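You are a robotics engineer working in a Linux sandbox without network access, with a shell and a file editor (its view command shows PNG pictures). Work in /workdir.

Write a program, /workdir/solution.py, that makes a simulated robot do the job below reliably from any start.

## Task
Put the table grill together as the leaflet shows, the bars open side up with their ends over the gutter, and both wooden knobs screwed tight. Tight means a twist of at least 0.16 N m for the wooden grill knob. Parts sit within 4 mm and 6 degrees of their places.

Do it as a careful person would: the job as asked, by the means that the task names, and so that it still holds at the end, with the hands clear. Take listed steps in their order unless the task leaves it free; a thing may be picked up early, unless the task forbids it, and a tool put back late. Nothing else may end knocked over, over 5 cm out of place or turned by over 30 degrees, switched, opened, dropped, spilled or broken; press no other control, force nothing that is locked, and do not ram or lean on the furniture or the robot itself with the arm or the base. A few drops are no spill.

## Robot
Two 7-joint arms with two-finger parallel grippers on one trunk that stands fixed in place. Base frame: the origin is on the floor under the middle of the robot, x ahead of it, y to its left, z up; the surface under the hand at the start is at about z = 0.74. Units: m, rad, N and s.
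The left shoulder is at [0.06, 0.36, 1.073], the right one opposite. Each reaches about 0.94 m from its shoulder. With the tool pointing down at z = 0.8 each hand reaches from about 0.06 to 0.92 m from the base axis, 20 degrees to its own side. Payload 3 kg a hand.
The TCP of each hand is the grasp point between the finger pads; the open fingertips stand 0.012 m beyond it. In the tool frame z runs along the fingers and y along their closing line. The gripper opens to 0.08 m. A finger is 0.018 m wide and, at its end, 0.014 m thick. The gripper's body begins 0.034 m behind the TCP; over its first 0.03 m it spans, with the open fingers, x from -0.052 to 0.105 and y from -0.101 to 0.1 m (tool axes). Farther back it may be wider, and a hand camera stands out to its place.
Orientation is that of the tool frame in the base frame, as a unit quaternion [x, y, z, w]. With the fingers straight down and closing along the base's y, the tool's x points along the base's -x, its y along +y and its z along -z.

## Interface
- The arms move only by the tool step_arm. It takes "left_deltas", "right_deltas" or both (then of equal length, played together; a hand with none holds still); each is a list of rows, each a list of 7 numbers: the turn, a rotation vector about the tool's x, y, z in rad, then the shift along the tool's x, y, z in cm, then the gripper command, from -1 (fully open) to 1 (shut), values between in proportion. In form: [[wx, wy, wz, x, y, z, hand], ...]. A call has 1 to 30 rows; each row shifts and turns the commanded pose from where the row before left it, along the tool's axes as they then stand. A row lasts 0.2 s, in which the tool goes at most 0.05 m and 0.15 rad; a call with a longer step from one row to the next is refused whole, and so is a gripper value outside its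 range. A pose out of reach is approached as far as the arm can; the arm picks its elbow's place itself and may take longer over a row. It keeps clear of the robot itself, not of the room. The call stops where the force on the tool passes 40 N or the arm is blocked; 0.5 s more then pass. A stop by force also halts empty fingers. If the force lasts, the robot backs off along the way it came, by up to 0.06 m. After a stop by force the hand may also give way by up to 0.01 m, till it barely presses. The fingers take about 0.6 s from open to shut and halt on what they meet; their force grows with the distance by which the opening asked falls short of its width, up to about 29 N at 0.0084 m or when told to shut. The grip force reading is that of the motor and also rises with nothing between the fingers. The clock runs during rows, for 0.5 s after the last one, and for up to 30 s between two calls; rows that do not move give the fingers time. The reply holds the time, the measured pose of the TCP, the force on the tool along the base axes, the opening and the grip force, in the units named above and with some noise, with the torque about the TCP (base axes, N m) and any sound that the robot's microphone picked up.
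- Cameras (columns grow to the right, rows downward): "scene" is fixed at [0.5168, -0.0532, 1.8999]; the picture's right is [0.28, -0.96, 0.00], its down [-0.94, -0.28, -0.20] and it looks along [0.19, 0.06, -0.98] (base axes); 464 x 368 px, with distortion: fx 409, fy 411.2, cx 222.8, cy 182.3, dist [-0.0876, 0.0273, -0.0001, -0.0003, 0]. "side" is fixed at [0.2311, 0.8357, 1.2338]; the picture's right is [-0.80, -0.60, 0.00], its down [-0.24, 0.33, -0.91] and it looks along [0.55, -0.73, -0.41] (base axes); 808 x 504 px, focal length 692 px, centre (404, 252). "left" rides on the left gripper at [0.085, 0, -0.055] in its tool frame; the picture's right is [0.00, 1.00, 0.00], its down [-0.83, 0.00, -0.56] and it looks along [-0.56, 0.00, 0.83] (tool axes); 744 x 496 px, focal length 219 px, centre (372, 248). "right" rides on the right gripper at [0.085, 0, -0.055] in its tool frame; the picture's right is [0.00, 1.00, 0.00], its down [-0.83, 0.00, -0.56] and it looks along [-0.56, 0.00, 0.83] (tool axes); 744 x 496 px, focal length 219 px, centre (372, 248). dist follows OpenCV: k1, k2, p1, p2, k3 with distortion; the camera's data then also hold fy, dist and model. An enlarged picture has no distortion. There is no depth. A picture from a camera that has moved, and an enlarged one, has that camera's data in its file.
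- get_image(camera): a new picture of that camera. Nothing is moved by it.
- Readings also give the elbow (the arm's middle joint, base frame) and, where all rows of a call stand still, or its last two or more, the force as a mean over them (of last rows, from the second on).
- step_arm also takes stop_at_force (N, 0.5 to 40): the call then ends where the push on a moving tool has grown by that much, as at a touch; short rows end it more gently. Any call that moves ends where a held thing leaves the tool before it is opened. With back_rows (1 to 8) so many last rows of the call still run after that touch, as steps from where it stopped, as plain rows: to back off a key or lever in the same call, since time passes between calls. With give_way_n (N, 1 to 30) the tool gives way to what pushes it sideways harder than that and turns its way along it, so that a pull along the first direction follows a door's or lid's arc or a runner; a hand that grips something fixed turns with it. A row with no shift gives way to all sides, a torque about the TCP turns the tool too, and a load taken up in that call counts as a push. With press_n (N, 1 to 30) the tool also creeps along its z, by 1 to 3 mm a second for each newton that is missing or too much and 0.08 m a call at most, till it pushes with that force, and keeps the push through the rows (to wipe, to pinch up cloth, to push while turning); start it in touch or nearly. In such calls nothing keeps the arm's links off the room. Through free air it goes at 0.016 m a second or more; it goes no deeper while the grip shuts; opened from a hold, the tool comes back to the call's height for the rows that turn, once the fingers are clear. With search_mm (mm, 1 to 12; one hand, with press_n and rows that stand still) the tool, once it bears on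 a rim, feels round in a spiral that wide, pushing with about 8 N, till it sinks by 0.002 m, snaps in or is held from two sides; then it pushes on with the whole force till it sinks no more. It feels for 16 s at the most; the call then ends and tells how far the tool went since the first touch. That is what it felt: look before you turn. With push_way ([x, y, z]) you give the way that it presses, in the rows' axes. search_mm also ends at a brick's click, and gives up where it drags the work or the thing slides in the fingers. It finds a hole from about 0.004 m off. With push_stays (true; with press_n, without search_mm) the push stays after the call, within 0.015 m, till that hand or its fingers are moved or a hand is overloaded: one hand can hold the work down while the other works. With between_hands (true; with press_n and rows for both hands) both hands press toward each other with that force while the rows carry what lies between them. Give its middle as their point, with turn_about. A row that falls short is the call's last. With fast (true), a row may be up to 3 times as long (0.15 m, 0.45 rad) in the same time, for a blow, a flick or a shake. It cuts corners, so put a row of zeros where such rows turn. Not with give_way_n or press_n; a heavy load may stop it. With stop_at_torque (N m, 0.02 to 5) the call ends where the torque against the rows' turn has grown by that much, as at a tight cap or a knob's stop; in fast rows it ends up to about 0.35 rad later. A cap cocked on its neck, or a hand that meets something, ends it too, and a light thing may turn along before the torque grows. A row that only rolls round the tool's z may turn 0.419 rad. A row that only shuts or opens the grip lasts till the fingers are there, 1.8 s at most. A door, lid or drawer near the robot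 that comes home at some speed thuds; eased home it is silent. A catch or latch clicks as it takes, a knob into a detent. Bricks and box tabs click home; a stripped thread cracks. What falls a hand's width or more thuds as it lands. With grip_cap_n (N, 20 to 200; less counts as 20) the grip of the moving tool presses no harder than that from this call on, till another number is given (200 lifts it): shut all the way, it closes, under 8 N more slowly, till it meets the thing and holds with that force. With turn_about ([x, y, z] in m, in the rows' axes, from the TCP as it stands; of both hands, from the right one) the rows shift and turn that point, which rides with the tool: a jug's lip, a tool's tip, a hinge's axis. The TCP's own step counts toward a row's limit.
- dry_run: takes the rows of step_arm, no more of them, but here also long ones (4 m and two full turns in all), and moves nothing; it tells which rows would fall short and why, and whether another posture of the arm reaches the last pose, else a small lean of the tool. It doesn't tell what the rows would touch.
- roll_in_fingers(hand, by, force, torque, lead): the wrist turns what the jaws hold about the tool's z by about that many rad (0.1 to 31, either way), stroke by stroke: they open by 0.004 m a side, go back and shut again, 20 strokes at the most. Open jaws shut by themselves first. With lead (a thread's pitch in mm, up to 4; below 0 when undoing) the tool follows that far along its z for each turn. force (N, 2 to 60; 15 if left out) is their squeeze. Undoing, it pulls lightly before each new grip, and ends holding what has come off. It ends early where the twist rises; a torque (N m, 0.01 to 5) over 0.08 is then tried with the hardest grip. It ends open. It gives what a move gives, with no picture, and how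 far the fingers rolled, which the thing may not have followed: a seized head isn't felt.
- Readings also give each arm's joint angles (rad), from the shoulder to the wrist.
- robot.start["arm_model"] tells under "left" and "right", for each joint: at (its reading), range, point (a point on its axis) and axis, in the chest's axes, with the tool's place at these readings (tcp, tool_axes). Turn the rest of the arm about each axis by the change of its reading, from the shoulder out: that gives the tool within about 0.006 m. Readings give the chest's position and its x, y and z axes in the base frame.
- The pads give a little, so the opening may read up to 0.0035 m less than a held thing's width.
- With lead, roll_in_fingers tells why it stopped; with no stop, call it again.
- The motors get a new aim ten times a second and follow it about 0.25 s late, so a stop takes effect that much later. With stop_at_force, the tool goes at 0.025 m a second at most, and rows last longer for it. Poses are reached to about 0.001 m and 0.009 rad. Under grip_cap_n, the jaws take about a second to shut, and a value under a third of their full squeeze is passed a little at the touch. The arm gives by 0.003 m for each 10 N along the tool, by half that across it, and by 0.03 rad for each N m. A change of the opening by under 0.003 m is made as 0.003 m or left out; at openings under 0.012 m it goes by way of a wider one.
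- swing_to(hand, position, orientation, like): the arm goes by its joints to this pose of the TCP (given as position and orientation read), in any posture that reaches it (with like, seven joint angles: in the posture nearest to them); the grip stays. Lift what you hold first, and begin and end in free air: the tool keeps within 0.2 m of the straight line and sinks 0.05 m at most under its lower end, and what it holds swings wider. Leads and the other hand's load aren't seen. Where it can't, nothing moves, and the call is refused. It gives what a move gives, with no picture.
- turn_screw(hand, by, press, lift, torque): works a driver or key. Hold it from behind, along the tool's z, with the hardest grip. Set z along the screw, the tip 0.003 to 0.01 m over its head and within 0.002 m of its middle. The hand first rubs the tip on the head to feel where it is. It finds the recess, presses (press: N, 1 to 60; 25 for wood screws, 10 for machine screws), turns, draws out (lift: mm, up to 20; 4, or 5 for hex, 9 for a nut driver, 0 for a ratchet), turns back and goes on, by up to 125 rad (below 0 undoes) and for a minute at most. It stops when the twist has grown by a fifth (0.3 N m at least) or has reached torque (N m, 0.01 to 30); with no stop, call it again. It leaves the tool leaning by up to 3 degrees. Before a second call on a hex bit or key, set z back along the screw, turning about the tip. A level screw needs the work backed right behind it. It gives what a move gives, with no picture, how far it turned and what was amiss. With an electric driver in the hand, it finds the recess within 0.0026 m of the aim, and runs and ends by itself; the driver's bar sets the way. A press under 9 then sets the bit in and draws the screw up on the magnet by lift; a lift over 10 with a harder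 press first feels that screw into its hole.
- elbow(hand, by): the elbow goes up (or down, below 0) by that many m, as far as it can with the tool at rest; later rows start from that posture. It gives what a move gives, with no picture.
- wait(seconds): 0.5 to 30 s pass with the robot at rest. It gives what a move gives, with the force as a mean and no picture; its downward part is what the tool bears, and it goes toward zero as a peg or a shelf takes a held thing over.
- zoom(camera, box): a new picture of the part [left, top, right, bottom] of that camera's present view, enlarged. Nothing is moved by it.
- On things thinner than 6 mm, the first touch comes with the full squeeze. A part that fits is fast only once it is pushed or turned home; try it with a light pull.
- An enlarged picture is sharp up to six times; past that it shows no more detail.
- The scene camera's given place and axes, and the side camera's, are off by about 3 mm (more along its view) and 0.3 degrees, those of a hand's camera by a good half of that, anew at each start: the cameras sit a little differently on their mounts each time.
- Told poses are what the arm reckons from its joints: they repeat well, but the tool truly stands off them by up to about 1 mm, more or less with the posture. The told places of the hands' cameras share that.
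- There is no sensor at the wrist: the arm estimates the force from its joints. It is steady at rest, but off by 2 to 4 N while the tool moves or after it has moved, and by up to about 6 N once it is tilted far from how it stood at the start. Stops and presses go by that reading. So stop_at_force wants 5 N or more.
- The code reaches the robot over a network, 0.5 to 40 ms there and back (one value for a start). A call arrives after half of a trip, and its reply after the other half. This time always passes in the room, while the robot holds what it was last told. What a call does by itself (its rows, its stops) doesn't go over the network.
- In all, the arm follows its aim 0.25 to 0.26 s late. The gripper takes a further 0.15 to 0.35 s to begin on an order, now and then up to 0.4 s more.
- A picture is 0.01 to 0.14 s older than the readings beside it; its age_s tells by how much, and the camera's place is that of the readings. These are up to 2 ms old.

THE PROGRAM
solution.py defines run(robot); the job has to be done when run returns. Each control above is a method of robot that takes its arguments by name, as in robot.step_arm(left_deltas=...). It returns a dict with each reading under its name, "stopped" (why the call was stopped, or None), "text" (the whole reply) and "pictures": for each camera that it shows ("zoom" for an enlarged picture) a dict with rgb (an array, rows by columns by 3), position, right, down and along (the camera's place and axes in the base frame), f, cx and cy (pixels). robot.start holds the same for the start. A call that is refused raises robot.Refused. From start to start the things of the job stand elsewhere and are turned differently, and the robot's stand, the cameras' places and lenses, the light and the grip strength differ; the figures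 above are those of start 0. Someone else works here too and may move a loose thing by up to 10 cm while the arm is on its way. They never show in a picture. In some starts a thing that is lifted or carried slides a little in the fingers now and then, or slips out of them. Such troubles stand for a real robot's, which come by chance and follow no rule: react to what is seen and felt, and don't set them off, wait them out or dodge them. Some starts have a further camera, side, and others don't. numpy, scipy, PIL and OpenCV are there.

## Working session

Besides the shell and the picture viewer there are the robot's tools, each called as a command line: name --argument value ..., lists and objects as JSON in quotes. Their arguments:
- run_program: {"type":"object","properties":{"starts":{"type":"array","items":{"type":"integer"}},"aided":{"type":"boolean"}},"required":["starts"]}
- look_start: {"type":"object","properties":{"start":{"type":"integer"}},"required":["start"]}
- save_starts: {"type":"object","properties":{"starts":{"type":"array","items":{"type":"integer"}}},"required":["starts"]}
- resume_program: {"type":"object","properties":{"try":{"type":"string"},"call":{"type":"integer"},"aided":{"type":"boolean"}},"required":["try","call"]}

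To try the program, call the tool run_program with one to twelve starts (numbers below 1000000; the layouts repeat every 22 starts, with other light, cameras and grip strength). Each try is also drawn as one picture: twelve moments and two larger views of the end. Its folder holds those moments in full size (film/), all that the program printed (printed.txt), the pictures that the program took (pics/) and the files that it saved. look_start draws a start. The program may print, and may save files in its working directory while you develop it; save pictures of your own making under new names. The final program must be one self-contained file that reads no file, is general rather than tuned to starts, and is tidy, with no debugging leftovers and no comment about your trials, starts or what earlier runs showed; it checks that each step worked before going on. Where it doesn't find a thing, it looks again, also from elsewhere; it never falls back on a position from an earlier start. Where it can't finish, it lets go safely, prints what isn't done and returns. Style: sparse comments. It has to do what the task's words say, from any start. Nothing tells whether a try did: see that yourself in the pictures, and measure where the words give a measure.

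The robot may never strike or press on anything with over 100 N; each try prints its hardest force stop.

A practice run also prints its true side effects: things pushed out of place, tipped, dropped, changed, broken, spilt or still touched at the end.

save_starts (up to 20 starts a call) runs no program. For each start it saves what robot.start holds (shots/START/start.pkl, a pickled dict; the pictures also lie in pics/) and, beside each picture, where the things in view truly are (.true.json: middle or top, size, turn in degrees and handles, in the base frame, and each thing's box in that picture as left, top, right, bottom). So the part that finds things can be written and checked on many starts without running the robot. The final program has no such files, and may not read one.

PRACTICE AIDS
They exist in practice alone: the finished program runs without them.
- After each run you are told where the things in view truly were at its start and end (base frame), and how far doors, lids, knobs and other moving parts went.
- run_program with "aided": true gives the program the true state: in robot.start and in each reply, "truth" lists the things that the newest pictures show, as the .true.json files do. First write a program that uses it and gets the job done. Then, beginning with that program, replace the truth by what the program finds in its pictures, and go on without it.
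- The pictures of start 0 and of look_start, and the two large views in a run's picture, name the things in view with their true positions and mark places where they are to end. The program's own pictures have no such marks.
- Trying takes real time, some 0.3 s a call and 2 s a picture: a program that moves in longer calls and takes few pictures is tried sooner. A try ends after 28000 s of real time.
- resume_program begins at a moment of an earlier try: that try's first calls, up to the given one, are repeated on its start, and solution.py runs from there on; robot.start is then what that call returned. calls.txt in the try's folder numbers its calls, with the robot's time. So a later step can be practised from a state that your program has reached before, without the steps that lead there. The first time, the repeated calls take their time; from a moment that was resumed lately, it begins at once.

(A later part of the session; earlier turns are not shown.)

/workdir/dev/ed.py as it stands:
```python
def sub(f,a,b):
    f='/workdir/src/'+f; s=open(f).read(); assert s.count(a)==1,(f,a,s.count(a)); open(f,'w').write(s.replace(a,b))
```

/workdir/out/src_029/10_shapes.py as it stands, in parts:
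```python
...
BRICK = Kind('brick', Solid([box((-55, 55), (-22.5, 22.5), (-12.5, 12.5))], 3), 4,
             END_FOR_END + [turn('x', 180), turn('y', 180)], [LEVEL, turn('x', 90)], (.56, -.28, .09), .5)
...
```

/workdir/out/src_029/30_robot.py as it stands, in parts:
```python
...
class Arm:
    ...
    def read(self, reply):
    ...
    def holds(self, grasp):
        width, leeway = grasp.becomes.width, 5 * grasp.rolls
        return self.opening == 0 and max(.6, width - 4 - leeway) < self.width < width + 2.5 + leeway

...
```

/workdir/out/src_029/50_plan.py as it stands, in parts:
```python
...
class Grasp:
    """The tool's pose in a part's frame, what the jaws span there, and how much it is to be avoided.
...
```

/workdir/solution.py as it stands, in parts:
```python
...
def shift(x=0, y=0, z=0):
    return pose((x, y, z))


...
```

```bash
cd /workdir && cat src/50_plan.py
```

```text
# ---------------------------------------------------------------- grasps and plans

class Grasp:
    """The tool's pose in a part's frame, what the jaws span there, and how much it is to be avoided.

    gaps are the ways to come down on the part: the room left beside it for the one finger and the other.
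    Shutting may turn the part, into the grasp that this one becomes or, where that is open, by an unknown roll.
    """

    def __init__(self, T, width, cost, gaps):
        self.T, self.width, self.cost, self.gaps = T, width, cost, gaps
        self.wide = width + 2 * max(map(min, gaps))
        self.release = max(12, width + 4)
        self.becomes, self.rolls = self, False


AWKWARD = 25
SNUG = [(1.5, 1.5), (2.5, 2.5), (4, 4), (7, 7)]
LOPSIDED = SNUG + [pair[::way] for pair in ((1.5, 2.5), (1.5, 4.5), (2.5, 32.5)) for way in (1, -1)]


def grasps(kind, width, tip, cost=0, pitches=(0, 6, 12, 20, 28), side=LEVEL, gaps=SNUG):
    """Grasps from above with the fingertips at that point, once the part is turned by side."""
    found = []
    for flip, pitch, sign in itertools.product((0, 180), pitches, (-1, 1)):
        T = inv(side) @ tool_down(np.add(tip, (0, 0, pitch / 12)), flip, sign * pitch) @ shift(z=-12)
        if not any(np.allclose(twin @ T, grasp.T) for twin in kind.twins for grasp in found):
            found.append(Grasp(T, width, cost + pitch / 12, gaps))
    return found


def pinches(kind, width, y, z, openings):
    """Grasps on an upright sheet of a long part: at its middle or, at need, off it."""
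    gaps = [((opening - width) / 2,) * 2 for opening in openings]
    return grasps(kind, width, (0, y, z), gaps=gaps) + [
        grasp for x in (-42, 42) for grasp in grasps(kind, width, (x, y, z), 4, (0, 15), gaps=gaps)]


def righting(kind, width, y, z):
    """Pinches on the sheet of a part that leans over, which set it upright as they shut."""
    found = []
    for side in (turn('x', 25), turn('x', 45)):
        sheet = apply(side, box([0], (y - width / 2, y + width / 2), (z, kind.solid.high[2])))[:, 1]
        tip = np.array([0, sheet.mean(), bottom(kind.solid, side) + z - kind.solid.low[2]])
        for grasp in grasps(kind, np.ptp(sheet), tip, 2, (0, 12, 24), side, [(3, 3)]):
            grasp.becomes = Grasp(shift(*(0, y, z) - tip) @ side @ grasp.T, width, 0, [(3, 3)])
            found.append(grasp)
    return found


def across(kind, rolls, offsets):
    """Grasps over the whole width of a part that has rolled over, for passing it to the other hand."""
    found = []
    for side, x in itertools.product((turn('x', roll) for roll in rolls), offsets):
        corners = apply(side, kind.solid.corners)
        low, high = corners.min(0), corners.max(0)
        tip = x, (low[1] + high[1]) / 2, max(low[2] + .5, high[2] - 18)
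        found += grasps(kind, high[1] - low[1], tip, 4 + abs(x) / 40, (0, 20), side)
    for grasp in found:
        grasp.rolls = kind is not BRICK
    return found


AXIAL = grasps(KNOB, 32, (0, 0, 2), 0, (0,), turn('y', -90))[0]
GRASPS = {
    BODY: [grasp for sign in (-1, 1) for side, tips in ((LEVEL, box(range(-105, 106, 35), [86.5], [53])),
                                                        (turn('z', 90), box((-42, 42), [141.5], [66])))
           for tip in tips for grasp in grasps(BODY, 3, tip * (1, sign, 1), 0, (0, 12, 24), side, [(8.5, 8.5)])]
    + [grasp for u in (-162, 162) for grasp in grasps(BODY, 40, (u, 0, 51), 2, (0, 12))],
    BRICK: [grasp for z, cost in ((-2.5, 0), (2, .5), (4.5, 2)) for grasp in grasps(BRICK, 45, (0, 0, z), cost, gaps=LOPSIDED)],
    BEARER: pinches(BEARER, 4, 0, 2.5, (12, 18)),
    GUTTER: pinches(GUTTER, 2.4, 13.5, -2, (8, 12)),
    BAR: pinches(BAR, 2, 10.9, 1.6, (8,)),
    # A lying knob taken aslant from its head's side can be stood on its stud by the same hand.
    KNOB: ([Grasp(tool_down((12, 0, 2), 0, -pitch), 32, cost, SNUG) for pitch, cost in ((45, 0), (40, .3), (35, .6))]
           + grasps(KNOB, 24, (-17, 0, -12), 0, (0, 15)) + grasps(KNOB, 32, (11, 0, -12), 0, (0, 15))
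           + grasps(KNOB, 52, (0, 0, -10), 2, (0,), turn('z', 90)) + [AXIAL]
           + grasps(KNOB, 24, (0, 0, 8), 1, (0, 30), turn('y', 90))),
}
RESCUES = {
    BRICK: across(BRICK, [90], (0, 30)),
    BEARER: righting(BEARER, 4, 0, 2.5) + across(BEARER, (70, 90, 110), (0, -42, 42)),
    GUTTER: righting(GUTTER, 2.4, 13.5, -2) + across(GUTTER, (70, 90, 110, 180), (0, -25, 25)),
    BAR: righting(BAR, 2, 10.9, 1.6) + across(BAR, range(60, 181, 20), (0, -35, 35)),
}


class Slot:
    """A part's place in the body's frame."""

    def __init__(self, kind, T):
        self.kind, self.T = kind, T
        # Where a wall is too near for the fingers, a brick is set on one edge and let go leaning.
        leans = (0, 5, -5, 8, -8, 11, -11) if kind is BRICK else (0,)
        edges = [shift(0, -22.5 * np.sign(lean), -12.5) for lean in leans]
        self.releases = [T @ edge @ turn('x', lean) @ inv(edge) for lean, edge in zip(leans, edges)]

        walls = box((.35 * T[0, 3], .83 * T[0, 3]) if kind is KNOB else (-145, 145), (-90, 90), (20, 82))
        self.surroundings = np.r_[apply(T, kind.solid.corners), apply(raised(T, 40), kind.solid.corners), walls]
        self.slack = 11 if kind is KNOB else 4.5
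        self.hops = [(0, 0)] + [(size * u, size * v) for size in (1, 1.8) for u, v in ((1, 0), (-1, 0), (0, 1), (0, -1))]

    def nearest(self, thing, body):
        """Of the part's like poses in this place, the one nearest to the thing's."""
        return min((self.T @ twin for twin in self.kind.twins), key=lambda T: gap(body.T @ T, thing.T)[1])

    def miss(self, thing, body):
        """How far, and by what angle, the thing is off this place."""
        between = inv(body.T @ self.nearest(thing, body)) @ thing.T
        if self.kind is KNOB:
            return norm(between[:3, 3]), np.degrees(np.arccos(min(1, between[0, 0])))
        step = step_between(LEVEL, between)
        # A bar's roll shows poorly, and its notches leave it none.
        return norm(step[:3]), np.degrees(norm(step[3:] * (.5 if self.kind is BAR else 1, 1, 1)))

    def offside(self, thing, body):
        """How far the ends of a part that is still held are from where they can drop into place."""
        ends = box((thing.solid.low[0], thing.solid.high[0]), [0], [0])
        off = apply(thing.T, ends) - apply(body.T @ self.nearest(thing, body), ends)
        return max(norm(off[:, :2], axis=1).max() - 1.5 - 2 * (self.kind is BRICK), off[:, 2].max() - self.slack,
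                   np.ptp(off[:, 2]) - 3 if self.kind is not KNOB else 0)

    def holds(self, thing, body):
        """Whether the part sits here; a knob need only be on its stud."""
        far, angle = self.miss(thing, body)
        return far < 12 and angle < 12 if self.kind is KNOB else far < 3.3 and angle < 4.8


STEPS = [
    [Slot(BRICK, shift(u, 0, 32.5) @ turn('z', 90)) for u in (-94.5, 94.5)],
    [Slot(BRICK, shift(u, 0, 32.5) @ turn('z', 90)) for u in (-31.5, 31.5)],
    [Slot(BEARER, shift(0, v, z)) for v, z in ((72, 77), (-72, 71))],
    [Slot(GUTTER, shift(0, -103.5, 57))],
    [Slot(BAR, shift(u, -6.4, 87.4) @ turn('z', 90) @ turn('y', -2.4)) for u in range(-105, 106, 42)],
    [Slot(KNOB, shift(u, 0, EAR_TOP + 26) @ turn('y', -90)) for u in (-STUD_U, STUD_U)],
]


def hand_room(T, opening, things, floor):
    """The clearance of the hand, and of the space that its jaws shut on, from the things, the floor and the table's back."""
    solid = hand_solid(opening)
    corners = apply(T, solid.corners)
    heights = corners[:, 2] - np.where(solid.corners[:, 2] > -10, floor - 1.5, TABLE + 18)
    back = TABLE_BACK + 10 + .4 * (corners[:, 2] - TABLE) - corners[:, 0]
    room = clearance(solid, T, things, min(6, heights.min(), back.min()))
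    return clearance(jaw_space(opening), T, things, room) if room > -.3 and opening > 20 else room


def tightness(room):
    return np.inf if room < -.3 else 3 / max(room, .7) - .5 + 4 * max(0, .7 - room)


def first(items):
    return items[0]


def pose_cost(arm, T):
    return arm.strain(T) + 6 * abs(T[2, 1]) if T[2, 2] < -.54 else np.inf


def take_cost(arm, thing, grasp, things, room, slack=0):
    """The cost of taking a thing so, and the tool's pose and opening to do it with."""
    best, base = (np.inf, None, None), pose_cost(arm, thing.T @ grasp.T) + grasp.cost
    if base < np.inf:
        others = [other for other in things if other is not thing]
        floor = bottom(thing.solid, thing.T)
        for a, b in grasp.gaps[::-1]:
            T, opening = thing.T @ grasp.T @ shift(y=(a - b) / 2), grasp.width + a + b
            cost = base + abs(a - b) / 40 + room.overhang(T) / (8 if thing.kind is BRICK else 80)
            cost += AWKWARD * room.obstructs(T, opening)
            if cost + tightness(min(a, b) + .5) < best[0]:
                cost += tightness(min(hand_room(T, opening, others, floor) + slack, min(a, b) + .5))
                best = min(best, (cost, T, opening), key=first)
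    return best


def give_cost(arm, slot, body, grasp, things):
    """The cost of leaving a part in that slot, and the tool's pose for it."""
    best = np.inf, None
    tools = [body.T @ release @ twin @ grasp.T for release in slot.releases for twin in slot.kind.twins]
    for cost, T in sorted(((pose_cost(arm, T), T) for T in tools), key=first):
        for drop in (0, 1.5, 3):
            if cost + drop / 2 < best[0]:
                room = hand_room(raised(T, drop), grasp.release - 2, things, TABLE)
                best = min(best, (cost + drop / 2 + tightness(room), raised(T, drop)), key=first)
    return best


def meeting(tools, ceiling, body):
    """The cost and pose of a part in free air in which each arm reaches its tool pose in the part's frame."""
    left, right = (tools[arm][:3, 2] for arm in sorted(tools, key=lambda arm: -arm.side))
    level = pose(axes=Rotation.align_vectors([0, 1, 0], right - left)[0].as_matrix())
    options = []
    for yaw, lean, roll in itertools.product((0, -25, 25), (0, -25, 25), range(0, 360, 30)):
        R = turn('z', yaw) @ turn('x', lean) @ turn('y', roll) @ level
        if max((R @ T)[2, 2] for T in tools.values()) < .2:
            low = min(bottom(hand_solid(50), R @ T) for T in tools.values())
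            for place in ((660, 250), (660, -250), (640, 180), (640, -180), (660, 0)):
                M = shift(*place, ceiling + 20 - low) @ R
                cost = sum(max(arm.strain(M @ T), arm.strain(M @ T @ shift(z=-70))) for arm, T in tools.items())
                over = (abs(apply(inv(body.T), M[:3, 3])[:2]) < (200, 140)).all()
                options.append((cost + (M[2, 3] - TABLE) / 80 + over, M))
    return min(options + [(np.inf, None)], key=first)


class Route:
    """How a part gets into a slot: straight, or passed from hand to hand where its grasp won't do."""

    def __init__(self, job, slot):
        self.job, self.slot, self.kind, self.known = job, slot, slot.kind, {}

    def onward(self, arm, held, passes):
        """The cost from that hold on, and the other hand's (twin, grasp) if the part has to be passed."""
        if (arm, held, passes) not in self.known:
            if passes == 0:
                step = give_cost(arm, self.slot, self.job.body, held, self.job.things)[0], None
            else:
                step = self.onward(arm, held, 0)
                step = step if step[0] < np.inf else self.passing(arm, held, passes)
            self.known[arm, held, passes] = step
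        return self.known[arm, held, passes]

    def passing(self, arm, held, passes):
        other, options = self.job.rig.other(arm), []
        for grasp in GRASPS[self.kind]:
            cost = self.onward(other, grasp, passes - 1)[0] + grasp.cost + 5
            for twin in self.kind.twins[::6 if self.kind is KNOB else 1]:
                T = twin @ grasp.T
                if cost < np.inf and T[:3, 2] @ held.T[:3, 2] < .4:
                    room = clearance(hand_solid(grasp.wide), T, [Hand(held.wide, held.T)], 12)
                    options.append((cost + tightness(room / 2 - 2) - .5 * T[:3, 2] @ held.T[:3, 2], twin, grasp))
        for cost, twin, grasp in sorted(options, key=first)[:4]:
            if cost < np.inf:
                cost += meeting({arm: held.T, other: twin @ grasp.T}, self.job.ceiling, self.job.body)[0]
            if cost < np.inf:
                return cost, (twin, grasp)
        return np.inf, None

    def takes(self, things):
        """Each way to take one of the things: (cost, arm, thing, twin, grasp)."""
        job = self.job
        for thing, arm in itertools.product(things, job.rig.arms):
            way, lying = norm(thing.place - job.body.place) / 300, thing.T
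            others = [other for other in job.things if other is not thing]
            usable = list(itertools.product(self.kind.twins, GRASPS[self.kind]))
            if thing.lean > 14:
                usable += [(twin, grasp) for twin, grasp in itertools.product(self.kind.twins, RESCUES[self.kind])
                           if abs((lying @ twin @ grasp.T)[2, 1]) < .27]
            for twin, grasp in usable:
                cost = take_cost(arm, Thing(self.kind, lying @ twin), grasp, others, job.room)[0]
                if cost < np.inf:
                    yield cost + way + job.misgiving(thing, lying @ twin @ grasp.T), arm, thing, twin, grasp

    def best_take(self, things):
        takes, best = sorted(self.takes(things), key=first), (np.inf, None)
        for passes in range(3):
            for cost, arm, thing, twin, grasp in takes:
                if cost + 5 * passes < best[0]:
                    cost += self.onward(arm, grasp.becomes, passes)[0]
                    best = min(best, (cost, (arm, thing, twin, grasp)), key=first)
            if best[0] < AWKWARD:
                break
        return best

    def best_shove(self, things, limit):
        """A short slide that makes one of the things cheaper to take than limit: (arm, tool pose, shift)."""
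        job, best, things = self.job, (limit, None), things * (self.kind is not BEARER)
        for length, thing, angle in itertools.product((15, 35, 65, 100, 135), things, range(0, 360, 45)):
            if length > 65 and best[0] < np.inf:
                break
            lying, others = thing.T, [other for other in job.things if other is not thing]
            move = length * turn('z', heading(lying[:3, 0]) + angle)[:3, 0]
            way = [shift(*share * move) @ lying for share in (0, .25, .5, .75, 1)]
            rooms = [clearance(thing.solid, T, others, 3) for T in way]
            if bottom(thing.solid, lying) < TABLE + 4:
                rooms = [min(room, job.room.around(apply(T, thing.solid.spots)).min()) for room, T in zip(rooms, way)]
            if min(rooms) > rooms[0] - 1 and way[-1][0, 3] > min(lying[0, 3], job.room.front + 55):
                thing.T = way[-1]
                cost, thing.T = self.best_take([thing])[0] + 1 + length / 12, lying
                if cost < best[0]:
                    strain, arm, T = fingertip_on(job.rig.arms, thing, move, others, job.room)
                    best = min(best, (cost + strain / 10, (arm, T, move)), key=first)
        DEV.log('shove', limit, best[0], best[1] and (best[1][0].name, best[1][1][:3].T.ravel(), best[1][2]))  # DEV
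        return best[1]

    def best_retreat(self, knob):
        """A take of a knob and a shift that brings it well back from its board's edge: (arm, twin, grasp, shift)."""
        job, lying = self.job, knob.T
        others = [other for other in job.things if other is not knob]

        def risk(move):
            midway, end = (clearance(knob.solid, shift(*share * move) @ lying, others, 30) for share in (.5, 1))
            margins = np.array([job.room.brink(knob, move) - 18, end - 16, 2 * midway - 6])
            return np.exp(-margins / 7).sum() + norm(move) / 80

        takes = sorted(self.takes([knob]), key=first)
        for move in sorted(grid((-70, -70), (70, 70), 10, 0), key=risk)[:8]:
            for cost, arm, _, twin, grasp in takes:
                there = take_cost(arm, Thing(KNOB, shift(*move) @ lying @ twin), grasp, others, job.room)[0]
                if there < cost + 1 and move.any():
                    return arm, twin, grasp, move


def fingertip_on(arms, thing, move, others, room):
    """The cost, arm and tool pose for pressing on a thing, at its middle if that is in reach, to slide it by move."""
    points = apply(thing.T, thing.solid.points)
    top = points[np.argsort(norm(points[:, :2] - thing.place[:2], axis=1))[:len(points) // 3], 2].max()
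    points, options = points[points[:, 2] > top - 1], []
    for arm, share in itertools.product(arms, (0, .5, .8)):
        near = points[np.argmin(norm(points - arm.shoulder, axis=1))]
        spot = (*thing.place[:2] + share * (near - thing.place)[:2], top)
        for yaw, pitch in itertools.product(range(0, 360, 30), (0, -15, 15, -30, 30, -40, 40, -50, 50)):
            T = tool_down(spot, yaw, pitch) @ shift(-9 * np.sign(pitch), 0, -12)
            ends = T, shift(*move) @ T
            cost = 30 * share + abs(pitch) / 12 + max(pose_cost(arm, end) + room.overhang(end) / 8 for end in ends)
            if cost < np.inf:
                cost += tightness(min(hand_room(end, 2, others, TABLE) for end in ends))
            options.append((cost, arm, T))
    return min(options, key=first)


def resting_place(arm, things, room):
    """The tool's pose for setting its load down: where it was taken, or else on the nearest free spot."""
    load, spots = arm.load, grid((580, -560), (860, 560), 20, TABLE)
    spots = spots[room.around(spots) > 20]
    spots = spots[np.argsort(norm(spots - load.place, axis=1))]
    places = (shift(*spot) @ turn('z', yaw) @ rest for rest in load.kind.rests for spot in spots for yaw in range(0, 360, 30))
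    for P in itertools.chain([load.origin], places):
        T = P @ inv(arm.in_hand)
        free = P is load.origin or room.around(apply(P, load.solid.spots[:100])).min() > 8
        if (free and pose_cost(arm, T) < 6 and clearance(load.solid, P, things, 25) > (24 if P is not load.origin else 0)
                and hand_room(T, arm.grasp.release, things, bottom(load.solid, P)) > -.3):
            return T
    raise Trouble(f'there is nowhere to put the {load.kind.name} down')


def footing(places, yaw, room, parts):
    """For the body at each of those places: how far its feet are from any edge, and it from any part."""
    axes = turn('z', yaw)[:3, :3]
    feet = room.around(places[:, None] + box((-128, 128), (-73, 73), [0]) @ axes.T).min(1) - 11
    points = np.vstack([apply(part.T, part.solid.points[::12]) for part in parts] + [np.zeros(3)])
    local = abs((points[None] - places[:, None]) @ axes)[..., :2]
    sizes = np.where(points[:, 2:] > TABLE + 42, (192, 123), (143, 88))
    return np.minimum(feet, (local - sizes).max(2).min(1))


def station(arms, body, room, parts):
    """The pose of the body in which the hands reach all its places and it hinders the taking of no part."""
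    left, right = arms
    points = np.vstack([apply(part.T, part.solid.points[::12]) for part in parts] + [np.zeros(3)])
    holds = {part: [T for twin in part.kind.twins for grasp in GRASPS[part.kind]
                    for T in [part.T @ twin @ grasp.T] if T[2, 2] < -.96][::2] for part in parts}

    def spare(arm, T, point, yaw=0, pitch=0):
        return arm.posture(tool_down(apply(T, np.array(point)), yaw, pitch))[0]

    def awkwardness(T):
        reach = [spare(left, T, (u, 0, 100), 0, 6) for u in (-110, 110)]
        reach += [max(spare(arm, T, (u, 0, 110)) for arm in arms) for u in (-STUD_U, STUD_U)]
        if any(part.kind in (BRICK, BEARER, GUTTER) for part in parts):
            reach += [spare(right, T, (0, v, 90), 90, pitch) for v, pitch in ((72, 0), (-72, 0), (-118, 12))]
            reach += [spare(right, T, (u, 0, 45), 0, 6) for u in (-110, 110)]
        stand = footing(T[None, :3, 3], heading(T[:3, 0]), room, parts)[0]
        ears = (abs(apply(inv(T), points)[:, :2]) - (192, 20)).max(1).min()
        way, angle = gap(body.T, T)
        return (np.exp((16 - min(reach)) / 8) + np.exp((16 - stand) / 8) + np.exp((12 - ears) / 8)
                + way / 400 + angle / 150 + 1.5 * (T is not body.T))

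    def hindrance(part, T):
        rooms = []
        for hold in holds[part]:
            rooms.append(clearance(hand_solid(30), hold, [Thing(BODY, T)], 10))
            if rooms[-1] == 10:
                break
        return min(4, np.exp((6 - max(rooms + [0])) / 3))

    poses = [shift(x, y, body.place[2]) @ turn('z', yaw)
             for x in range(610, 711, 10) for y in range(-160, 121, 10) for yaw in (-90, 90)
             if abs(wrap(yaw - heading(body.T[:3, 0]))) < 110]
    best = np.inf, body.T
    for cost, T in sorted(((awkwardness(T), T) for T in poses + [body.T]), key=first):
        if cost < best[0]:
            best = min(best, (cost + sum(hindrance(part, T) - hindrance(part, shift(z=-1000)) for part in parts), T), key=first)
    return best[1]


def body_way(body, goal, room, parts):
    """Poses that slide the body to the goal, in each as near to it as there is room for."""
    yaw, angle = heading(body.T[:3, 0]), wrap(heading(goal[:3, 0]) - heading(body.T[:3, 0]))
    way, places = [body.T], grid((600, -200), (820, 200), 6, body.place[2])
    for turned in np.arange(0, angle, np.copysign(15, angle))[:-1]:
        stand = np.minimum(*(footing(places, yaw + turned + a, room, parts) for a in (0, np.copysign(10, angle))))
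        cost = np.exp((16 - stand) / 6) + norm(places - goal[:3, 3], axis=1) / 40
        way.append(shift(*places[np.argmin(cost + norm(places - way[-1][:3, 3], axis=1) / 100)]) @ turn('z', yaw + turned))
    return way + [goal]


def sampled(way, length, angle):
    """Poses along the way, at most that far apart, with its corners rounded and its ends eased."""
    steps = []
    for A, B in zip(way, way[1:]):
        count = int(np.divide(gap(A, B), (length, angle)).max()) + 1
        steps += [step_between(A, B) / count] * count
    window = np.hanning(int(12 / angle) + 3)[1:-1]
    steps = np.transpose([np.convolve(column, window / window.sum()) for column in np.transpose(steps)])
    return list(itertools.accumulate(steps, nudged, initial=way[0]))[1:]


def wall_grips(arms, way, things, misgiving):
    """A grasp on the body's walls for each hand, with which both can follow the way."""
    poses, options = way[:1] + sampled(way, 80, 30), []
    for arm in arms:
        options.append([])
        for grasp in GRASPS[BODY]:
            strains = [arm.strain(T @ grasp.T) for T in poses]
            rolls = [arm.posture(T @ grasp.T)[2] for T in poses]
            if max(strains) < np.inf and abs(np.diff(rolls)).max() < 90:
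                cost = max(strains) + grasp.cost + tightness(hand_room(way[0] @ grasp.T, grasp.wide, things, TABLE))
                options[-1].append((cost + misgiving(way[0] @ grasp.T), grasp))
    pairs = []
    for (a, left), (b, right) in itertools.product(*options):
        apart = norm(left.T[:3, 3] - right.T[:3, 3])
        abreast = min((T @ left.T)[1, 3] - (T @ right.T)[1, 3] for T in poses)
        offset = norm(left.T[:2, 3] + right.T[:2, 3]) / 2
        if apart > 150 and abreast > 60 and a + b < np.inf:
            pairs.append((a + b + offset / 60 + 150 / abreast, left, right))
    for _, left, right in sorted(pairs, key=first):
        if clearance(hand_solid(20), left.T, [Hand(20, right.T)], 40) > 35:
            return dict(zip(arms, (left, right)))
    return {}


class Hand:
    def __init__(self, opening, T):
        self.solid, self.T = hand_solid(opening), T
```

```bash
cd /workdir && cat src/40_bench.py; cat src/05_dev.py
```

```text
# ---------------------------------------------------------------- what lies where

TABLE_LOW, TABLE_HIGH = (480, -680), (1000, 680)


def resting(along, about, rise=0, tilt=0):
    return spread((along, along, rise), (tilt, tilt, about))


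def bottom(solid, T):
    return apply(T, solid.corners)[:, 2].min()


def clearance(solid, T, others, most=10):
    """The least distance from a solid in that pose to those things; below 0 where they overlap."""
    for other in others:
        between = inv(T) @ other.T
        if norm(between[:3, 3]) < solid.radius + other.solid.radius + most:
            most = solid.nearest(apply(between, other.solid.points), most)
            most = other.solid.nearest(apply(inv(between), solid.points), most)
    return most


def balance_white(view, others):
    """Takes the commonest colour on the middle of the table for the table's."""
    points = grid((570, -300), (900, 300), 12, TABLE)
    colours = chroma(view.colours(points[view.shows(points, others)]))
    white = np.median(colours, 0)
    for radius in (.15, .06, .03, .03):
        off = norm(colours - white, axis=1)
        white = np.median(colours[off <= max(radius, np.percentile(off, 10))], 0)
    view.camera.white = white.astype(np.float32)


def find_body(scene, views, before=None, contents=()):
    """Finds the grill's body, and by it how the scene camera truly stands."""
    brackets = box((-126, -116, -106, 106, 116, 126), (-115, -108, -100), [46.3])

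    def brightness(body):
        points = apply(body.T, brackets)
        return np.concatenate([v.colours(points[v.shows(points, [body])])[:, 1] for v in [scene] + views]).mean()

    def inside(body):
        return [Thing(thing.kind, body.T @ inv(before.T) @ thing.T) for thing in contents]

    scene.doubt, bodies = spread(0, 0), []
    for T in Plan(scene, (500, -400), (950, 400), TABLE + 72, 4, rim=220).scan(BODY, LEVEL, TABLE, 4 if contents else 2):
        body = min((Thing(BODY, T @ twin) for twin in END_FOR_END),
                   key=lambda body: gap(body.T, before.T)[1] if contents else brightness(body))
        grope(body, [scene], resting(4, 1.2), inside(body), 500)
        fit({body: resting(3, 1, 5)}, [scene], inside(body))
        bodies.append(body)
    body = max(bodies, key=lambda body: body.match)
    told, rough = scene.T @ inv(scene.camera.fix), body.T
    grope(body, views, resting(6, .4, 4), inside(body))
    fit({body: resting(5, 1, 5)}, views, inside(body))
    scene.T, scene.doubt, scene.correction = body.T @ inv(rough) @ scene.T, spread(4, .3), np.zeros(6)
    fit({body: resting(3, 1, 3)}, views + [scene], inside(body))
    scene.camera.fix = inv(told) @ scene.T
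    return body


def overlap(thing, other):
    if BODY in (thing.kind, other.kind):
        return clearance(thing.solid, thing.T, [other]) < -1.4
    along, off = other.T[:3, 0], thing.place - other.place
    # Long parts that lie in line, one over the other, are one and the same seen twice.
    if thing.kind in STEEL and other.kind in STEEL and abs(along @ thing.T[:3, 0]) > .99:
        if (abs(np.array([along, np.cross(UP, along), UP]) @ off) < (100, 6, 30)).all():
            return True
    inner = apply(inv(other.T) @ thing.T, thing.solid.spots * .75)
    return ((inner @ other.solid.hull[:, :3].T + other.solid.hull[:, 3]).max(1) < 1).mean() > .07


def judge(kind, T, views, others, tilt=None):
    """Fits a guessed part to the views that show it best; its merit tells how likely it is there."""
    thing = Thing(kind, T)
    spots = apply(T, thing.solid.spots[:30])
    shown = sorted(views[1:], key=lambda v: -v.shows(spots, others).mean() * v.focal / norm(v.eye - thing.place))
    views = [copy.copy(view) for view in views[:1] + shown[:2]]
    if tilt:
        doubt = resting(0, 12, 0, 2 * tilt) if kind is KNOB else resting(0, 1.5, 0, tilt)
        sight, across = thing.place - views[0].eye, unit(np.cross(UP, T[:3, 0] + .01))
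        doubt[:3, :3] = np.c_[np.cross(across, UP) * (2 + kind.solid.radius / 30), across * 2, unit(sight) * 7]
        grope(thing, views, doubt, others, tries=800)
    fit({thing: resting(2, 3, 3, 3)}, views, others)
    thing.merit = thing.match + .25 * min(tinted(thing, views, others), .6)
    return thing


def rolled_right(rivals, views, others, rolls=range(20, 360, 20)):
    """Of those guesses, and of the first rolled about its axis, the one that explains the most."""
    kind, T = rivals[0].kind, rivals[0].T
    rivals = rivals + [judge(kind, T @ turn('x', roll), views, others, 5) for roll in rolls]
    return max(rivals, key=lambda rival: explained(rival, views, others))


class Search:
    """Finds the parts that the views show besides the known things.

    The first view is the scene camera's; peer gives enlarged views of a doubtful thing.
    """
    # For each round: how many ways of lying are tried, how tilted a part may be, and how high it lies.
    ROUNDS = [(1, 1, 11), (2, 1, 11), (4, 2, 11), (1, 5, 11), (4, 5, 30), (3, 5, 50), (3, 5, 78)]

    def __init__(self, views, known, peer):
        self.views, self.known, self.peer, self.guesses, self.weighed = views, known, peer, [], set()
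        for view in views:
            view.doubt = spread(0, 0)

    def likeliest(self, margin=0, spare=0):
        found = list(self.known)
        for guess in sorted(self.guesses, key=lambda guess: guess.kind.merit - guess.merit):
            wanted = sum(thing.kind is guess.kind for thing in found) < guess.kind.count + spare
            if wanted and guess.merit > guess.kind.merit + margin and not any(overlap(guess, thing) for thing in found):
                found.append(guess)
        return found

    def sure(self):
        return [thing for thing in self.likeliest(.06)
                if thing in self.known or thing in self.weighed or thing.kind not in STEEL or thing.lean < 5]

    def guess(self, kind, T, others, tilt):
        guess = judge(kind, T, self.views, others, tilt)
        self.guesses.append(guess)
        # A bearer looks much the same a notch farther on, and a knob end for end.
        if kind is BEARER and guess.merit > .45:
            self.guesses += [judge(kind, guess.T @ shift(notch), self.views, others) for notch in (-42, 42)]
        if kind is KNOB and .2 < guess.merit < .6:
            self.guesses.append(judge(kind, guess.T @ turn('z', 180), self.views, others, max(tilt, 3)))

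    def open_to(self, guess):
        """Whether a part of that kind is still sought, and none has surely been found in that place."""
        sure = self.sure()
        return sum(thing.kind is guess.kind for thing in sure) < guess.kind.count and not any(overlap(guess, t) for t in sure)

    def weigh(self, guesses):
        """Looks closer at doubtful guesses; a steel part's edges fit nearly as well in a wrong roll, so all are tried."""
        for guess in guesses:
            if guess in self.guesses and guess not in self.weighed and self.open_to(guess):
                views, sure = self.views + self.peer(guess), self.sure()
                rivals = [other for other in self.guesses if other.kind is guess.kind and overlap(guess, other)]
                best = rolled_right([guess] + rivals, views, sure) if guess.kind in STEEL else guess
                best = judge(best.kind, best.T, views, sure)
                DEV.log('  weighed', DEV.say(guess), guess.merit, '->', DEV.say(best), best.merit)  # DEV
                self.guesses = [other for other in self.guesses if other in sure or other not in rivals] + [best]
                self.weighed.add(best)

    def scour(self, thing):
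        """Seeks a part round about where it was last, in each view that shows that place."""
        sure, middle = self.sure(), thing.place[:2]
        for view in self.views:
            if view.shows(thing.place[None])[0]:
                plan = Plan(view, middle - 70, middle + 70, TABLE + 28, 2)
                for rest in thing.kind.rests:
                    for T in plan.scan(thing.kind, rest, TABLE + 14, 2, sure):
                        self.guess(thing.kind, T, sure, 5)

    def run(self, earlier):
        plan, tried = Plan(self.views[0], TABLE_LOW, TABLE_HIGH, TABLE + 32, 2), collections.defaultdict(list)
        recalled = [judge(thing.kind, thing.T, self.views, self.known) for thing in earlier]
        self.guesses += recalled
        for number, (rests, tilt, height) in enumerate(self.ROUNDS):
            if number == 2:
                for thing in filter(self.open_to, earlier):
                    self.scour(thing)
            if number >= 2:
                self.weigh(self.likeliest(-.1, 1) + recalled)
            sure, found = self.sure(), self.likeliest()
            masked = [thing for thing in sure if height < 20 or thing.kind is not BODY]
            for kind in PARTS:
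                missing = kind.count - sum(thing.kind is kind for thing in (sure if height < 20 else found))
                for rest in kind.rests[:rests] * (missing > 0):
                    poses = plan.scan(kind, rest, TABLE + height, missing + 5 + rests, masked, tried[kind] * (tilt < 5))
                    tried[kind] += poses
                    for T in poses:
                        self.guess(kind, T, sure, tilt)
        self.weigh(self.likeliest(-.1, 1))
        return self.likeliest()


class Room:
    """How far each place on the table is from its edge and from all that stands there but the things of the job."""
    STEP = 4

    def __init__(self, scene, things, before=None):
        corners = np.vstack([apply(thing.T, thing.solid.corners)[:, :2] for thing in things])
        self.ground = before.ground if before else ConvexHull(corners).equations
        size = np.subtract(TABLE_HIGH, TABLE_LOW) // self.STEP
        rgb = scene.plan_view(TABLE_LOW, size, self.STEP, TABLE, cv2.blur(scene.rgb, (3, 3)))
        bare = (likeness(chroma(rgb) - scene.camera.white, TABLE_TINT) > .1) & (rgb.min(2) > 0)
        points = grid(TABLE_LOW, np.subtract(TABLE_HIGH, self.STEP), self.STEP, TABLE)
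        free = bare | (abs(apply(inv(things[0].T), points)[:, :2]) < (149, 94)).all(1).reshape(size).T
        knobs = np.zeros_like(free)
        for thing in things:
            back = inv(thing.T)
            hidden = thing.solid.hides(apply(back, scene.eye), apply(back, points), 6).reshape(size).T
            free |= hidden & (bottom(thing.solid, thing.T) < TABLE + 4 or thing.place[2] > TABLE + 45)
            knobs |= hidden & (thing.kind is KNOB)
        _, patches, sizes, _ = cv2.connectedComponentsWithStats(cv2.medianBlur(np.uint8(~free & ~knobs), 5))
        self.patches = [points[patches.T.ravel() == k, :2] for k in range(1, len(sizes)) if sizes[k, cv2.CC_STAT_AREA] > 400]
        free = cv2.medianBlur(free.astype(np.uint8), 5)
        edge = int(np.median(free[len(free) // 5:-len(free) // 5].argmax(1)))
        free[:, :edge], self.front = 0, TABLE_LOW[0] + self.STEP * edge
        self.distances = self.STEP * cv2.distanceTransform(np.pad(free, 1), cv2.DIST_L2, 5)[1:-1, 1:-1]
        cv2.imwrite('room.png', np.hstack([rgb[..., ::-1], np.repeat(np.clip(self.distances * 2 + 60. * free, 0, 255)[..., None], 3, 2).astype(np.uint8)]))  # DEV

    def around(self, points):
        cells = np.round((points[..., :2] - TABLE_LOW) / self.STEP).astype(int)
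        cells = np.clip(cells, 0, np.array(self.distances.shape[::-1]) - 1)
        return self.distances[cells[..., 1], cells[..., 0]]

    def overhang(self, T):
        """How far the palm reaches beyond the ground that the parts first stood on, where there may be taller things."""
        return max(0, (apply(T, box([0], (-101, 101), [-34]))[:, :2] @ self.ground[:, :2].T + self.ground[:, 2]).max())

    def obstructs(self, T, opening):
        """Whether the fingertips come down to the table where it is not bare."""
        tips = apply(T, box((-9, 9), np.outer((-1, 1), (opening / 2, opening / 2 + 14)).ravel(), (0, 12)))
        return (self.around(tips[tips[:, 2] < TABLE + 13]) <= self.STEP).any()

    def brink(self, knob, move=0):
        """How far a knob, shifted by move, stays from the edge of the board it lies on if it rolls a little."""
        if abs(knob.T[2, 0]) > .5 or not TABLE + 22 < knob.place[2] < TABLE + 35 or not self.patches:
            return np.inf
        sides = ConvexHull(min(self.patches, key=lambda patch: norm(patch - knob.place[:2], axis=1).min())).equations
        ends = apply(knob.T, np.array([5, 0, 0])) + move + np.outer((-16, 16), unit(np.cross(UP, knob.T[:3, 0])))
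        return -(ends[:, :2] @ sides[:, :2].T + sides[:, 2]).max()


import time, pickle
np.set_printoptions(precision=1, suppress=True, linewidth=200)
class Dev:
    torques = []; truth = None; count = 0; guesses = []; t0 = time.process_time(); w0 = time.time(); quiet = False; now = 0; calls = 0
    def log(self, *a):
        if not self.quiet:
            print('[%d %.0fs]' % (self.calls, self.now), *map(self.fmt, a), file=open('log.txt', 'a'))
    def fmt(self, x):
        if isinstance(x, (float, np.floating)) or isinstance(x, np.ndarray) and x.ndim == 0: return '%.2f' % x
        if isinstance(x, (list, tuple)): return '(' + ' '.join(map(self.fmt, x)) + ')'
        return str(x)
    def called(self, rig, control, arguments, reply):
        self.calls += 1
        self.now = reply.get('time_s', self.now)
        if reply.get('truth'):
            self.truth = reply['truth']
        extra = [l for l in reply['text'].split('\n') if l.strip() and not l.startswith(('left', 'right', 'chest', 'time', 'truth', 'stops so far'))]
        if control not in ('zoom', 'dry_run') and (extra or reply.get('stopped')):
            self.log('   !', control, (reply.get('stopped') or '').split(';')[0], '|', ' / '.join(e for e in extra if not e.startswith('stopped'))[:400])
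    stress = 0; dropped = set()
    def drop(self, job, arm):
        key = len(job.undone)
        if key not in self.dropped and np.random.rand() < self.stress:
            self.dropped.add(key)
            job.rig.move({arm: [raised(arm.T, np.random.uniform(0, 15))]}, 15)
            job.rig.grip({arm: max(arm.width + 4, 12)}); job.rig.grip({arm: 0})
            raise Trouble('DROP ' + arm.load.kind.name)
    def guess(self, g):
        self.guesses.append(g)
    def true_things(self):
        KN = {'body': BODY, 'brick': BRICK, 'bearer': BEARER, 'gutter': GUTTER, 'bar': BAR, 'knob': KNOB}
        out = []
        for t in self.truth or []:
            k = KN.get(t['name'].split()[-1])
            if not k: continue
            c = np.array(t['centre']) * 1000; y = t['yaw']
            if k is BODY: T = shift(c[0], c[1], 740) @ turn('z', y) @ shift(y=17.5)
            elif k is KNOB: T = shift(*c) @ (turn('z', y + 180) @ turn('y', 90 - t['tilt']) if t['tilt'] > 45 else turn('y', -90))
            else: T = shift(*c) @ turn('z', y + (90 if k in (BAR, BRICK) else 0))
            out.append(Thing(k, T))
        return out
    def err(self, t):
        c = [u for u in self.true_things() if u.kind is t.kind]
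        if not c: return ''
        u = min(c, key=lambda u: norm(u.place - t.place)); d = t.T[:3, 0] @ u.T[:3, 0]
        return 'err%s %.0f' % (t.place - u.place, np.degrees(np.arccos(np.clip(d if t.kind in (BODY, KNOB) else abs(d), -1, 1))))
    def off(self, t):
        c = [norm(u.place - t.place) for u in self.true_things() if u.kind is t.kind]
        return bool(c) and min(c) > 4
    def say(self, t):
        return '%s %s yaw %.1f pitch %.1f roll %.1f m %.2f %s' % (t.kind.name, t.place, heading(t.T[:3, 0]), np.degrees(np.arcsin(t.T[2, 0])), np.degrees(np.arctan2(t.T[2, 1], t.T[2, 2])), t.match, self.err(t))
    def draw(self, view, things, others=()):
        im = (255 * (view.rgb[..., ::-1] / 255.) ** .65).astype(np.uint8).copy()
        for k, t in enumerate(things):
            idx = view.visible(t, list(others) + list(things), most=1200)
            for a, b in view.project(apply(t.T, t.solid.points[idx])):
                cv2.circle(im, (int(a * 16), int(b * 16)), 12, [(0, 255, 0), (255, 255, 0), (0, 255, 255), (255, 0, 255)][k % 4], -1, cv2.LINE_AA, 4)
        return im
    def show(self, tag, views, things, others=()):
        if self.quiet: return
        t = time.process_time()
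        ims = [self.draw(v, things, others) for v in views]
        ims = [cv2.resize(i, None, fx=496 / i.shape[0], fy=496 / i.shape[0]) for i in ims]
        name = '%03d_%s' % (self.calls, tag)
        cv2.imwrite('d' + name + '.jpg', np.hstack(ims), [1, 85])
        pickle.dump(dict(views=[dict(png=cv2.imencode('.png', v.rgb)[1], T=v.T, focal=v.focal, centre=v.centre, doubt=v.doubt, cam=v.camera.name, white=v.camera.white,
                                     hands=[(('arm',) if s is FOREARM else s.key, T) for s, T in v.hands]) for v in views],
                         things=[(t.kind.name, t.T) for t in things], others=[(t.kind.name, t.T) for t in others if t not in things], truth=self.truth), open('d' + name + '.pkl', 'wb'))
DEV = Dev()
```

```bash
cd /workdir && sed -n '378,384p;424,436p;500,511p' runs/029_start78/log.txt | cut -c1-200; cat dev/ed.py; cat src/30_robot.py | grep -n "DEV"; grep -n DEV src/10_shapes.py src/20_vision.py src/00_head.py
```

```text
[857 1103s] plan 6.16 left [795.5 429.2 768.8] [-0.  13.1  7.3] [ 0.  -0.7 -0.7]
[858 1142s]    swung right (0.37 0.25) [ -42.8  -51.6   19.5  170.9   52.1   61.6 -101.7]
[862 1146s]   seen bar [794.6 428.3 774.2] yaw -12.2 pitch 0.2 roll 36.8 m 0.61 err[0.6 1.3 0.2] 0
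[864 1148s]   seen bar [794.5 428.1 774.8] yaw -12.2 pitch -0.0 roll 36.8 m 0.59 err[0.5 1.1 0.8] 0
[866 1152s]   down -0.03 [ 0.1  1.3 -0.2] [ 1.9  0.7 -0.9] 12.50
[867 1153s]   shut 4.70 45.00 [ 1.5 -0.2 -1.2]
[867 1153s] !!!!!!!! TROUBLE the fingers did not get round the bar
[958 1263s]   review bar [623.3  12.7 827.9] yaw -0.3 pitch 2.4 roll -1.6 m 0.47 err[ 0.3 -0.3 -0.1] 2 (1.02 0.82) 0.47
[958 1263s]   review bar [622.8  54.7 827.9] yaw -0.2 pitch 2.4 roll -0.2 m 0.50 err[-0.2 -0.3 -0.1] 2 (1.35 0.12) 0.50
[958 1263s]   parts (4 2 1 6 2)
[958 1263s] == fill knob [173.   0.  88.]
[958 1263s] plan 14.58 left [581.4 440.  760.4] [-20.1   0.    0.8] [ 0.3 -0.  -1. ]
[959 1276s]    swung right (0.60 0.13) [ -42.8  -51.7   19.6  170.9   51.9   61.8 -101.3]
[963 1281s]   seen knob [581.6 439.8 760.2] yaw 171.3 pitch -10.1 roll 14.2 m 0.63 err[0.6 0.8 0.2] 115
[965 1283s]   seen knob [581.5 439.8 760.2] yaw 171.4 pitch -9.9 roll 14.2 m 0.58 err[0.5 0.8 0.2] 115
[967 1287s]    ! step_arm stopped in row 13 (left hand): the force on the tool changed by as much as was asked | 
[968 1288s]    ! step_arm stopped in row 4 (left hand): the force on the tool changed by as much as was asked | 
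[968 1288s]   down 6.67 [0.3 1.3 6.5] [ 1.1 -0.8 -1.8] 31.60
[968 1288s] !!!!!!!! TROUBLE the fingers did not get round the knob
[973 1297s]    swung left (0.24 0.38) [ -43.   -51.4   19.5  170.7   51.6   61.9 -101.5]
[1104 1637s]   left knob [ 629.1 -222.9  828.9] yaw -172.8 pitch 89.8 roll 82.6 m 0.56 err[ 0.1 -0.9  0.9] 0 miss (0.79 0.22) [ 0.7 -0.2 -0.3]
[1104 1637s] == fill knob [-173.    0.   88.]
[1104 1637s] plan 22.79 left [581.4 440.2 760.2] [-20.1   0.    0.8] [ 0.3 -0.  -1. ]
[1106 1642s]    swung right (0.61 0.25) [ -42.9  -51.3   19.3  170.8   51.9   61.8 -101.7]
[1108 1646s]    swung left (0.84 0.23) [ -5.9   8.2  -6.  116.2  13.7  65.1 -30.8]
[1111 1647s]   seen knob [581.8 439.7 760.4] yaw 171.4 pitch -10.4 roll 14.2 m 0.63 err[0.8 0.7 0.4] 115
[1113 1649s]   seen knob [581.8 439.7 760.4] yaw 171.4 pitch -10.0 roll 14.2 m 0.60 err[0.8 0.7 0.4] 115
[1116 1654s]    ! step_arm stopped in row 13 (left hand): the force on the tool changed by as much as was asked | 
[1117 1656s]    ! step_arm stopped in row 4 (left hand): the force on the tool changed by as much as was asked | 
[1117 1656s]   down 6.36 [0.4 1.3 6.2] [-0.1 -1.4 -1.8] 28.50
[1117 1656s] !!!!!!!! TROUBLE the fingers did not get round the knob
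[1122 1664s]    swung left (0.37 0.10) [ -43.1  -51.6   19.8  170.9   52.2   61.8 -101.6]
def sub(f,a,b):
    f='/workdir/src/'+f; s=open(f).read(); assert s.count(a)==1,(f,a,s.count(a)); open(f,'w').write(s.replace(a,b))
60:        self.joints = np.degrees(reading('joint angles'))  # DEV
162:        DEV.called(self, control, arguments, reply)  # DEV
180:        if 'fall short' in reply['text']: DEV.log('   dry', reply['text'][-400:], arm.joints)  # DEV
191:            DEV.log('   swing', trouble)  # DEV
193:        DEV.log('   swung', arm.name, gap(arm.T, T), arm.joints)  # DEV
208:        for arm in paths: misses[arm] > 6 and DEV.log('   missed', arm.name, step_between(ways[arm][-1], arm.T) * (1, 1, 1, 57, 57, 57), ways[arm][-1][:3].T.ravel(), arm.posture(ways[arm][-1]), arm.force, arm.joints, arm.elbow, self.call('dry_run', **{arm.name + '_deltas': arm.rows(ways[arm][-1:])})['text'][-300:])  # DEV
264:        DEV.log('pads', arm.name, pads.match, arm.camera.fix[:3, 3])  # DEV
src/10_shapes.py:162:    solid = Solid(pieces, step=7); solid.key = (opening, camera); return solid  # DEV
```

```bash
cd /workdir/dev && python3 - <<'EOF'
from ed import sub
sub('50_plan.py', "        self.becomes, self.rolls = self, False\n", "        self.becomes, self.rolls, self.leeway = self, False, 0\n")
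sub('50_plan.py', "            grasp.becomes = Grasp(shift(*(0, y, z) - tip) @ side @ grasp.T, width, 0, [(3, 3)])\n",
 "            grasp.becomes = Grasp(shift(*(0, y, z) - tip) @ side @ grasp.T, width, 0, [(3, 3)])\n            grasp.becomes.leeway = 1.5\n")
sub('50_plan.py', "        grasp.rolls = kind is not BRICK\n", "        grasp.rolls, grasp.leeway = (False, 0) if kind is BRICK else (True, 5)\n")
sub('30_robot.py', "grasp.becomes.width, 5 * grasp.rolls", "grasp.becomes.width, grasp.becomes.leeway")
EOF
sed -n 183,197p ../src/30_robot.py; sed -n 158,165p ../src/10_shapes.py; python3 build.py final; awk 'length>125{print NR": "length}' ../solution.py; python3 -m pyflakes ../solution.py; python3 -m pycodestyle --max-line-length=130 ../solution.py | head
python3 - <<'EOF'
import ast,re,collections
s=open('/workdir/solution.py').read()
t=ast.parse(s)
names=collections.Counter(re.findall(r'[A-Za-z_]\w*',s))
print([n for n,c in names.items() if c==1 and any(isinstance(x,(ast.FunctionDef,ast.ClassDef)) and x.name==n or isinstance(x,ast.Name) and x.id==n and isinstance(x.ctx,ast.Store) or isinstance(x,ast.Attribute) and x.attr==n and isinstance(x.ctx,ast.Store) for x in ast.walk(t))])
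# unused locals / args
for f in ast.walk(t):
    if isinstance(f,ast.FunctionDef):
        st={x.id for x in ast.walk(f) if isinstance(x,ast.Name) and isinstance(x.ctx,ast.Store)}|{a.arg for a in f.args.args}|{h.name for h in ast.walk(f) if isinstance(h,ast.ExceptHandler) and h.name}
        ld={x.id for x in ast.walk(f) if isinstance(x,ast.Name) and isinstance(x.ctx,ast.Load)}
        u=st-ld-{'_','self'}
        if u: print(f.name,u)
# attributes stored never loaded
st={x.attr for x in ast.walk(t) if isinstance(x,ast.Attribute) and isinstance(x.ctx,ast.Store)}
ld={x.attr for x in ast.walk(t) if isinstance(x,ast.Attribute) and isinstance(x.ctx,ast.Load)}
print(st-ld)
EOF
```

```text
    def swing(self, arm, T):
        """Goes by the joints, which puts the elbow up and unwinds the wrist; does nothing where that is refused."""
        _, twist, roll = arm.posture(T)
        like = (-arm.side * heading(T[:3, 3] - arm.shoulder), 10, 0, 110, -arm.side * twist, 60, arm.side * roll)
        try:
            reply = self.call('swing_to', hand=arm.name, position=(T[:3, 3] / 1000).tolist(), like=np.radians(like).tolist(),
                              orientation=Rotation.from_matrix(T[:3, :3]).as_quat().tolist())
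        except Trouble as trouble:
            DEV.log('   swing', trouble)  # DEV
            return
        DEV.log('   swung', arm.name, gap(arm.T, T), arm.joints)  # DEV
        if reply['stopped']:
            raise Trouble(reply['stopped'])

    def move(self, ways, speed=45, within=6):
        face = opening / 2
        pieces.append(box((-9, 9), (face * side, (face + 14) * side), (-7, 12)))
        flare = [(3, -7), (15, -7), (27, -25), (27, -34), (10, -34)]
        pieces.append(prism(0, (-10, 10), [((face + y) * side, z) for y, z in flare]))
    solid = Solid(pieces, step=7); solid.key = (opening, camera); return solid  # DEV
    return Solid(pieces, step=7)


591: 127
1074: 126
1238: 128
1494: 126
1550: 128
[]
outline {'stride', 'eye'}
swing {'trouble'}
put_down {'short'}
pass_on {'cost'}
{'force'}
python3.13: No module named pyflakes
python3.13: No module named pycodestyle
```

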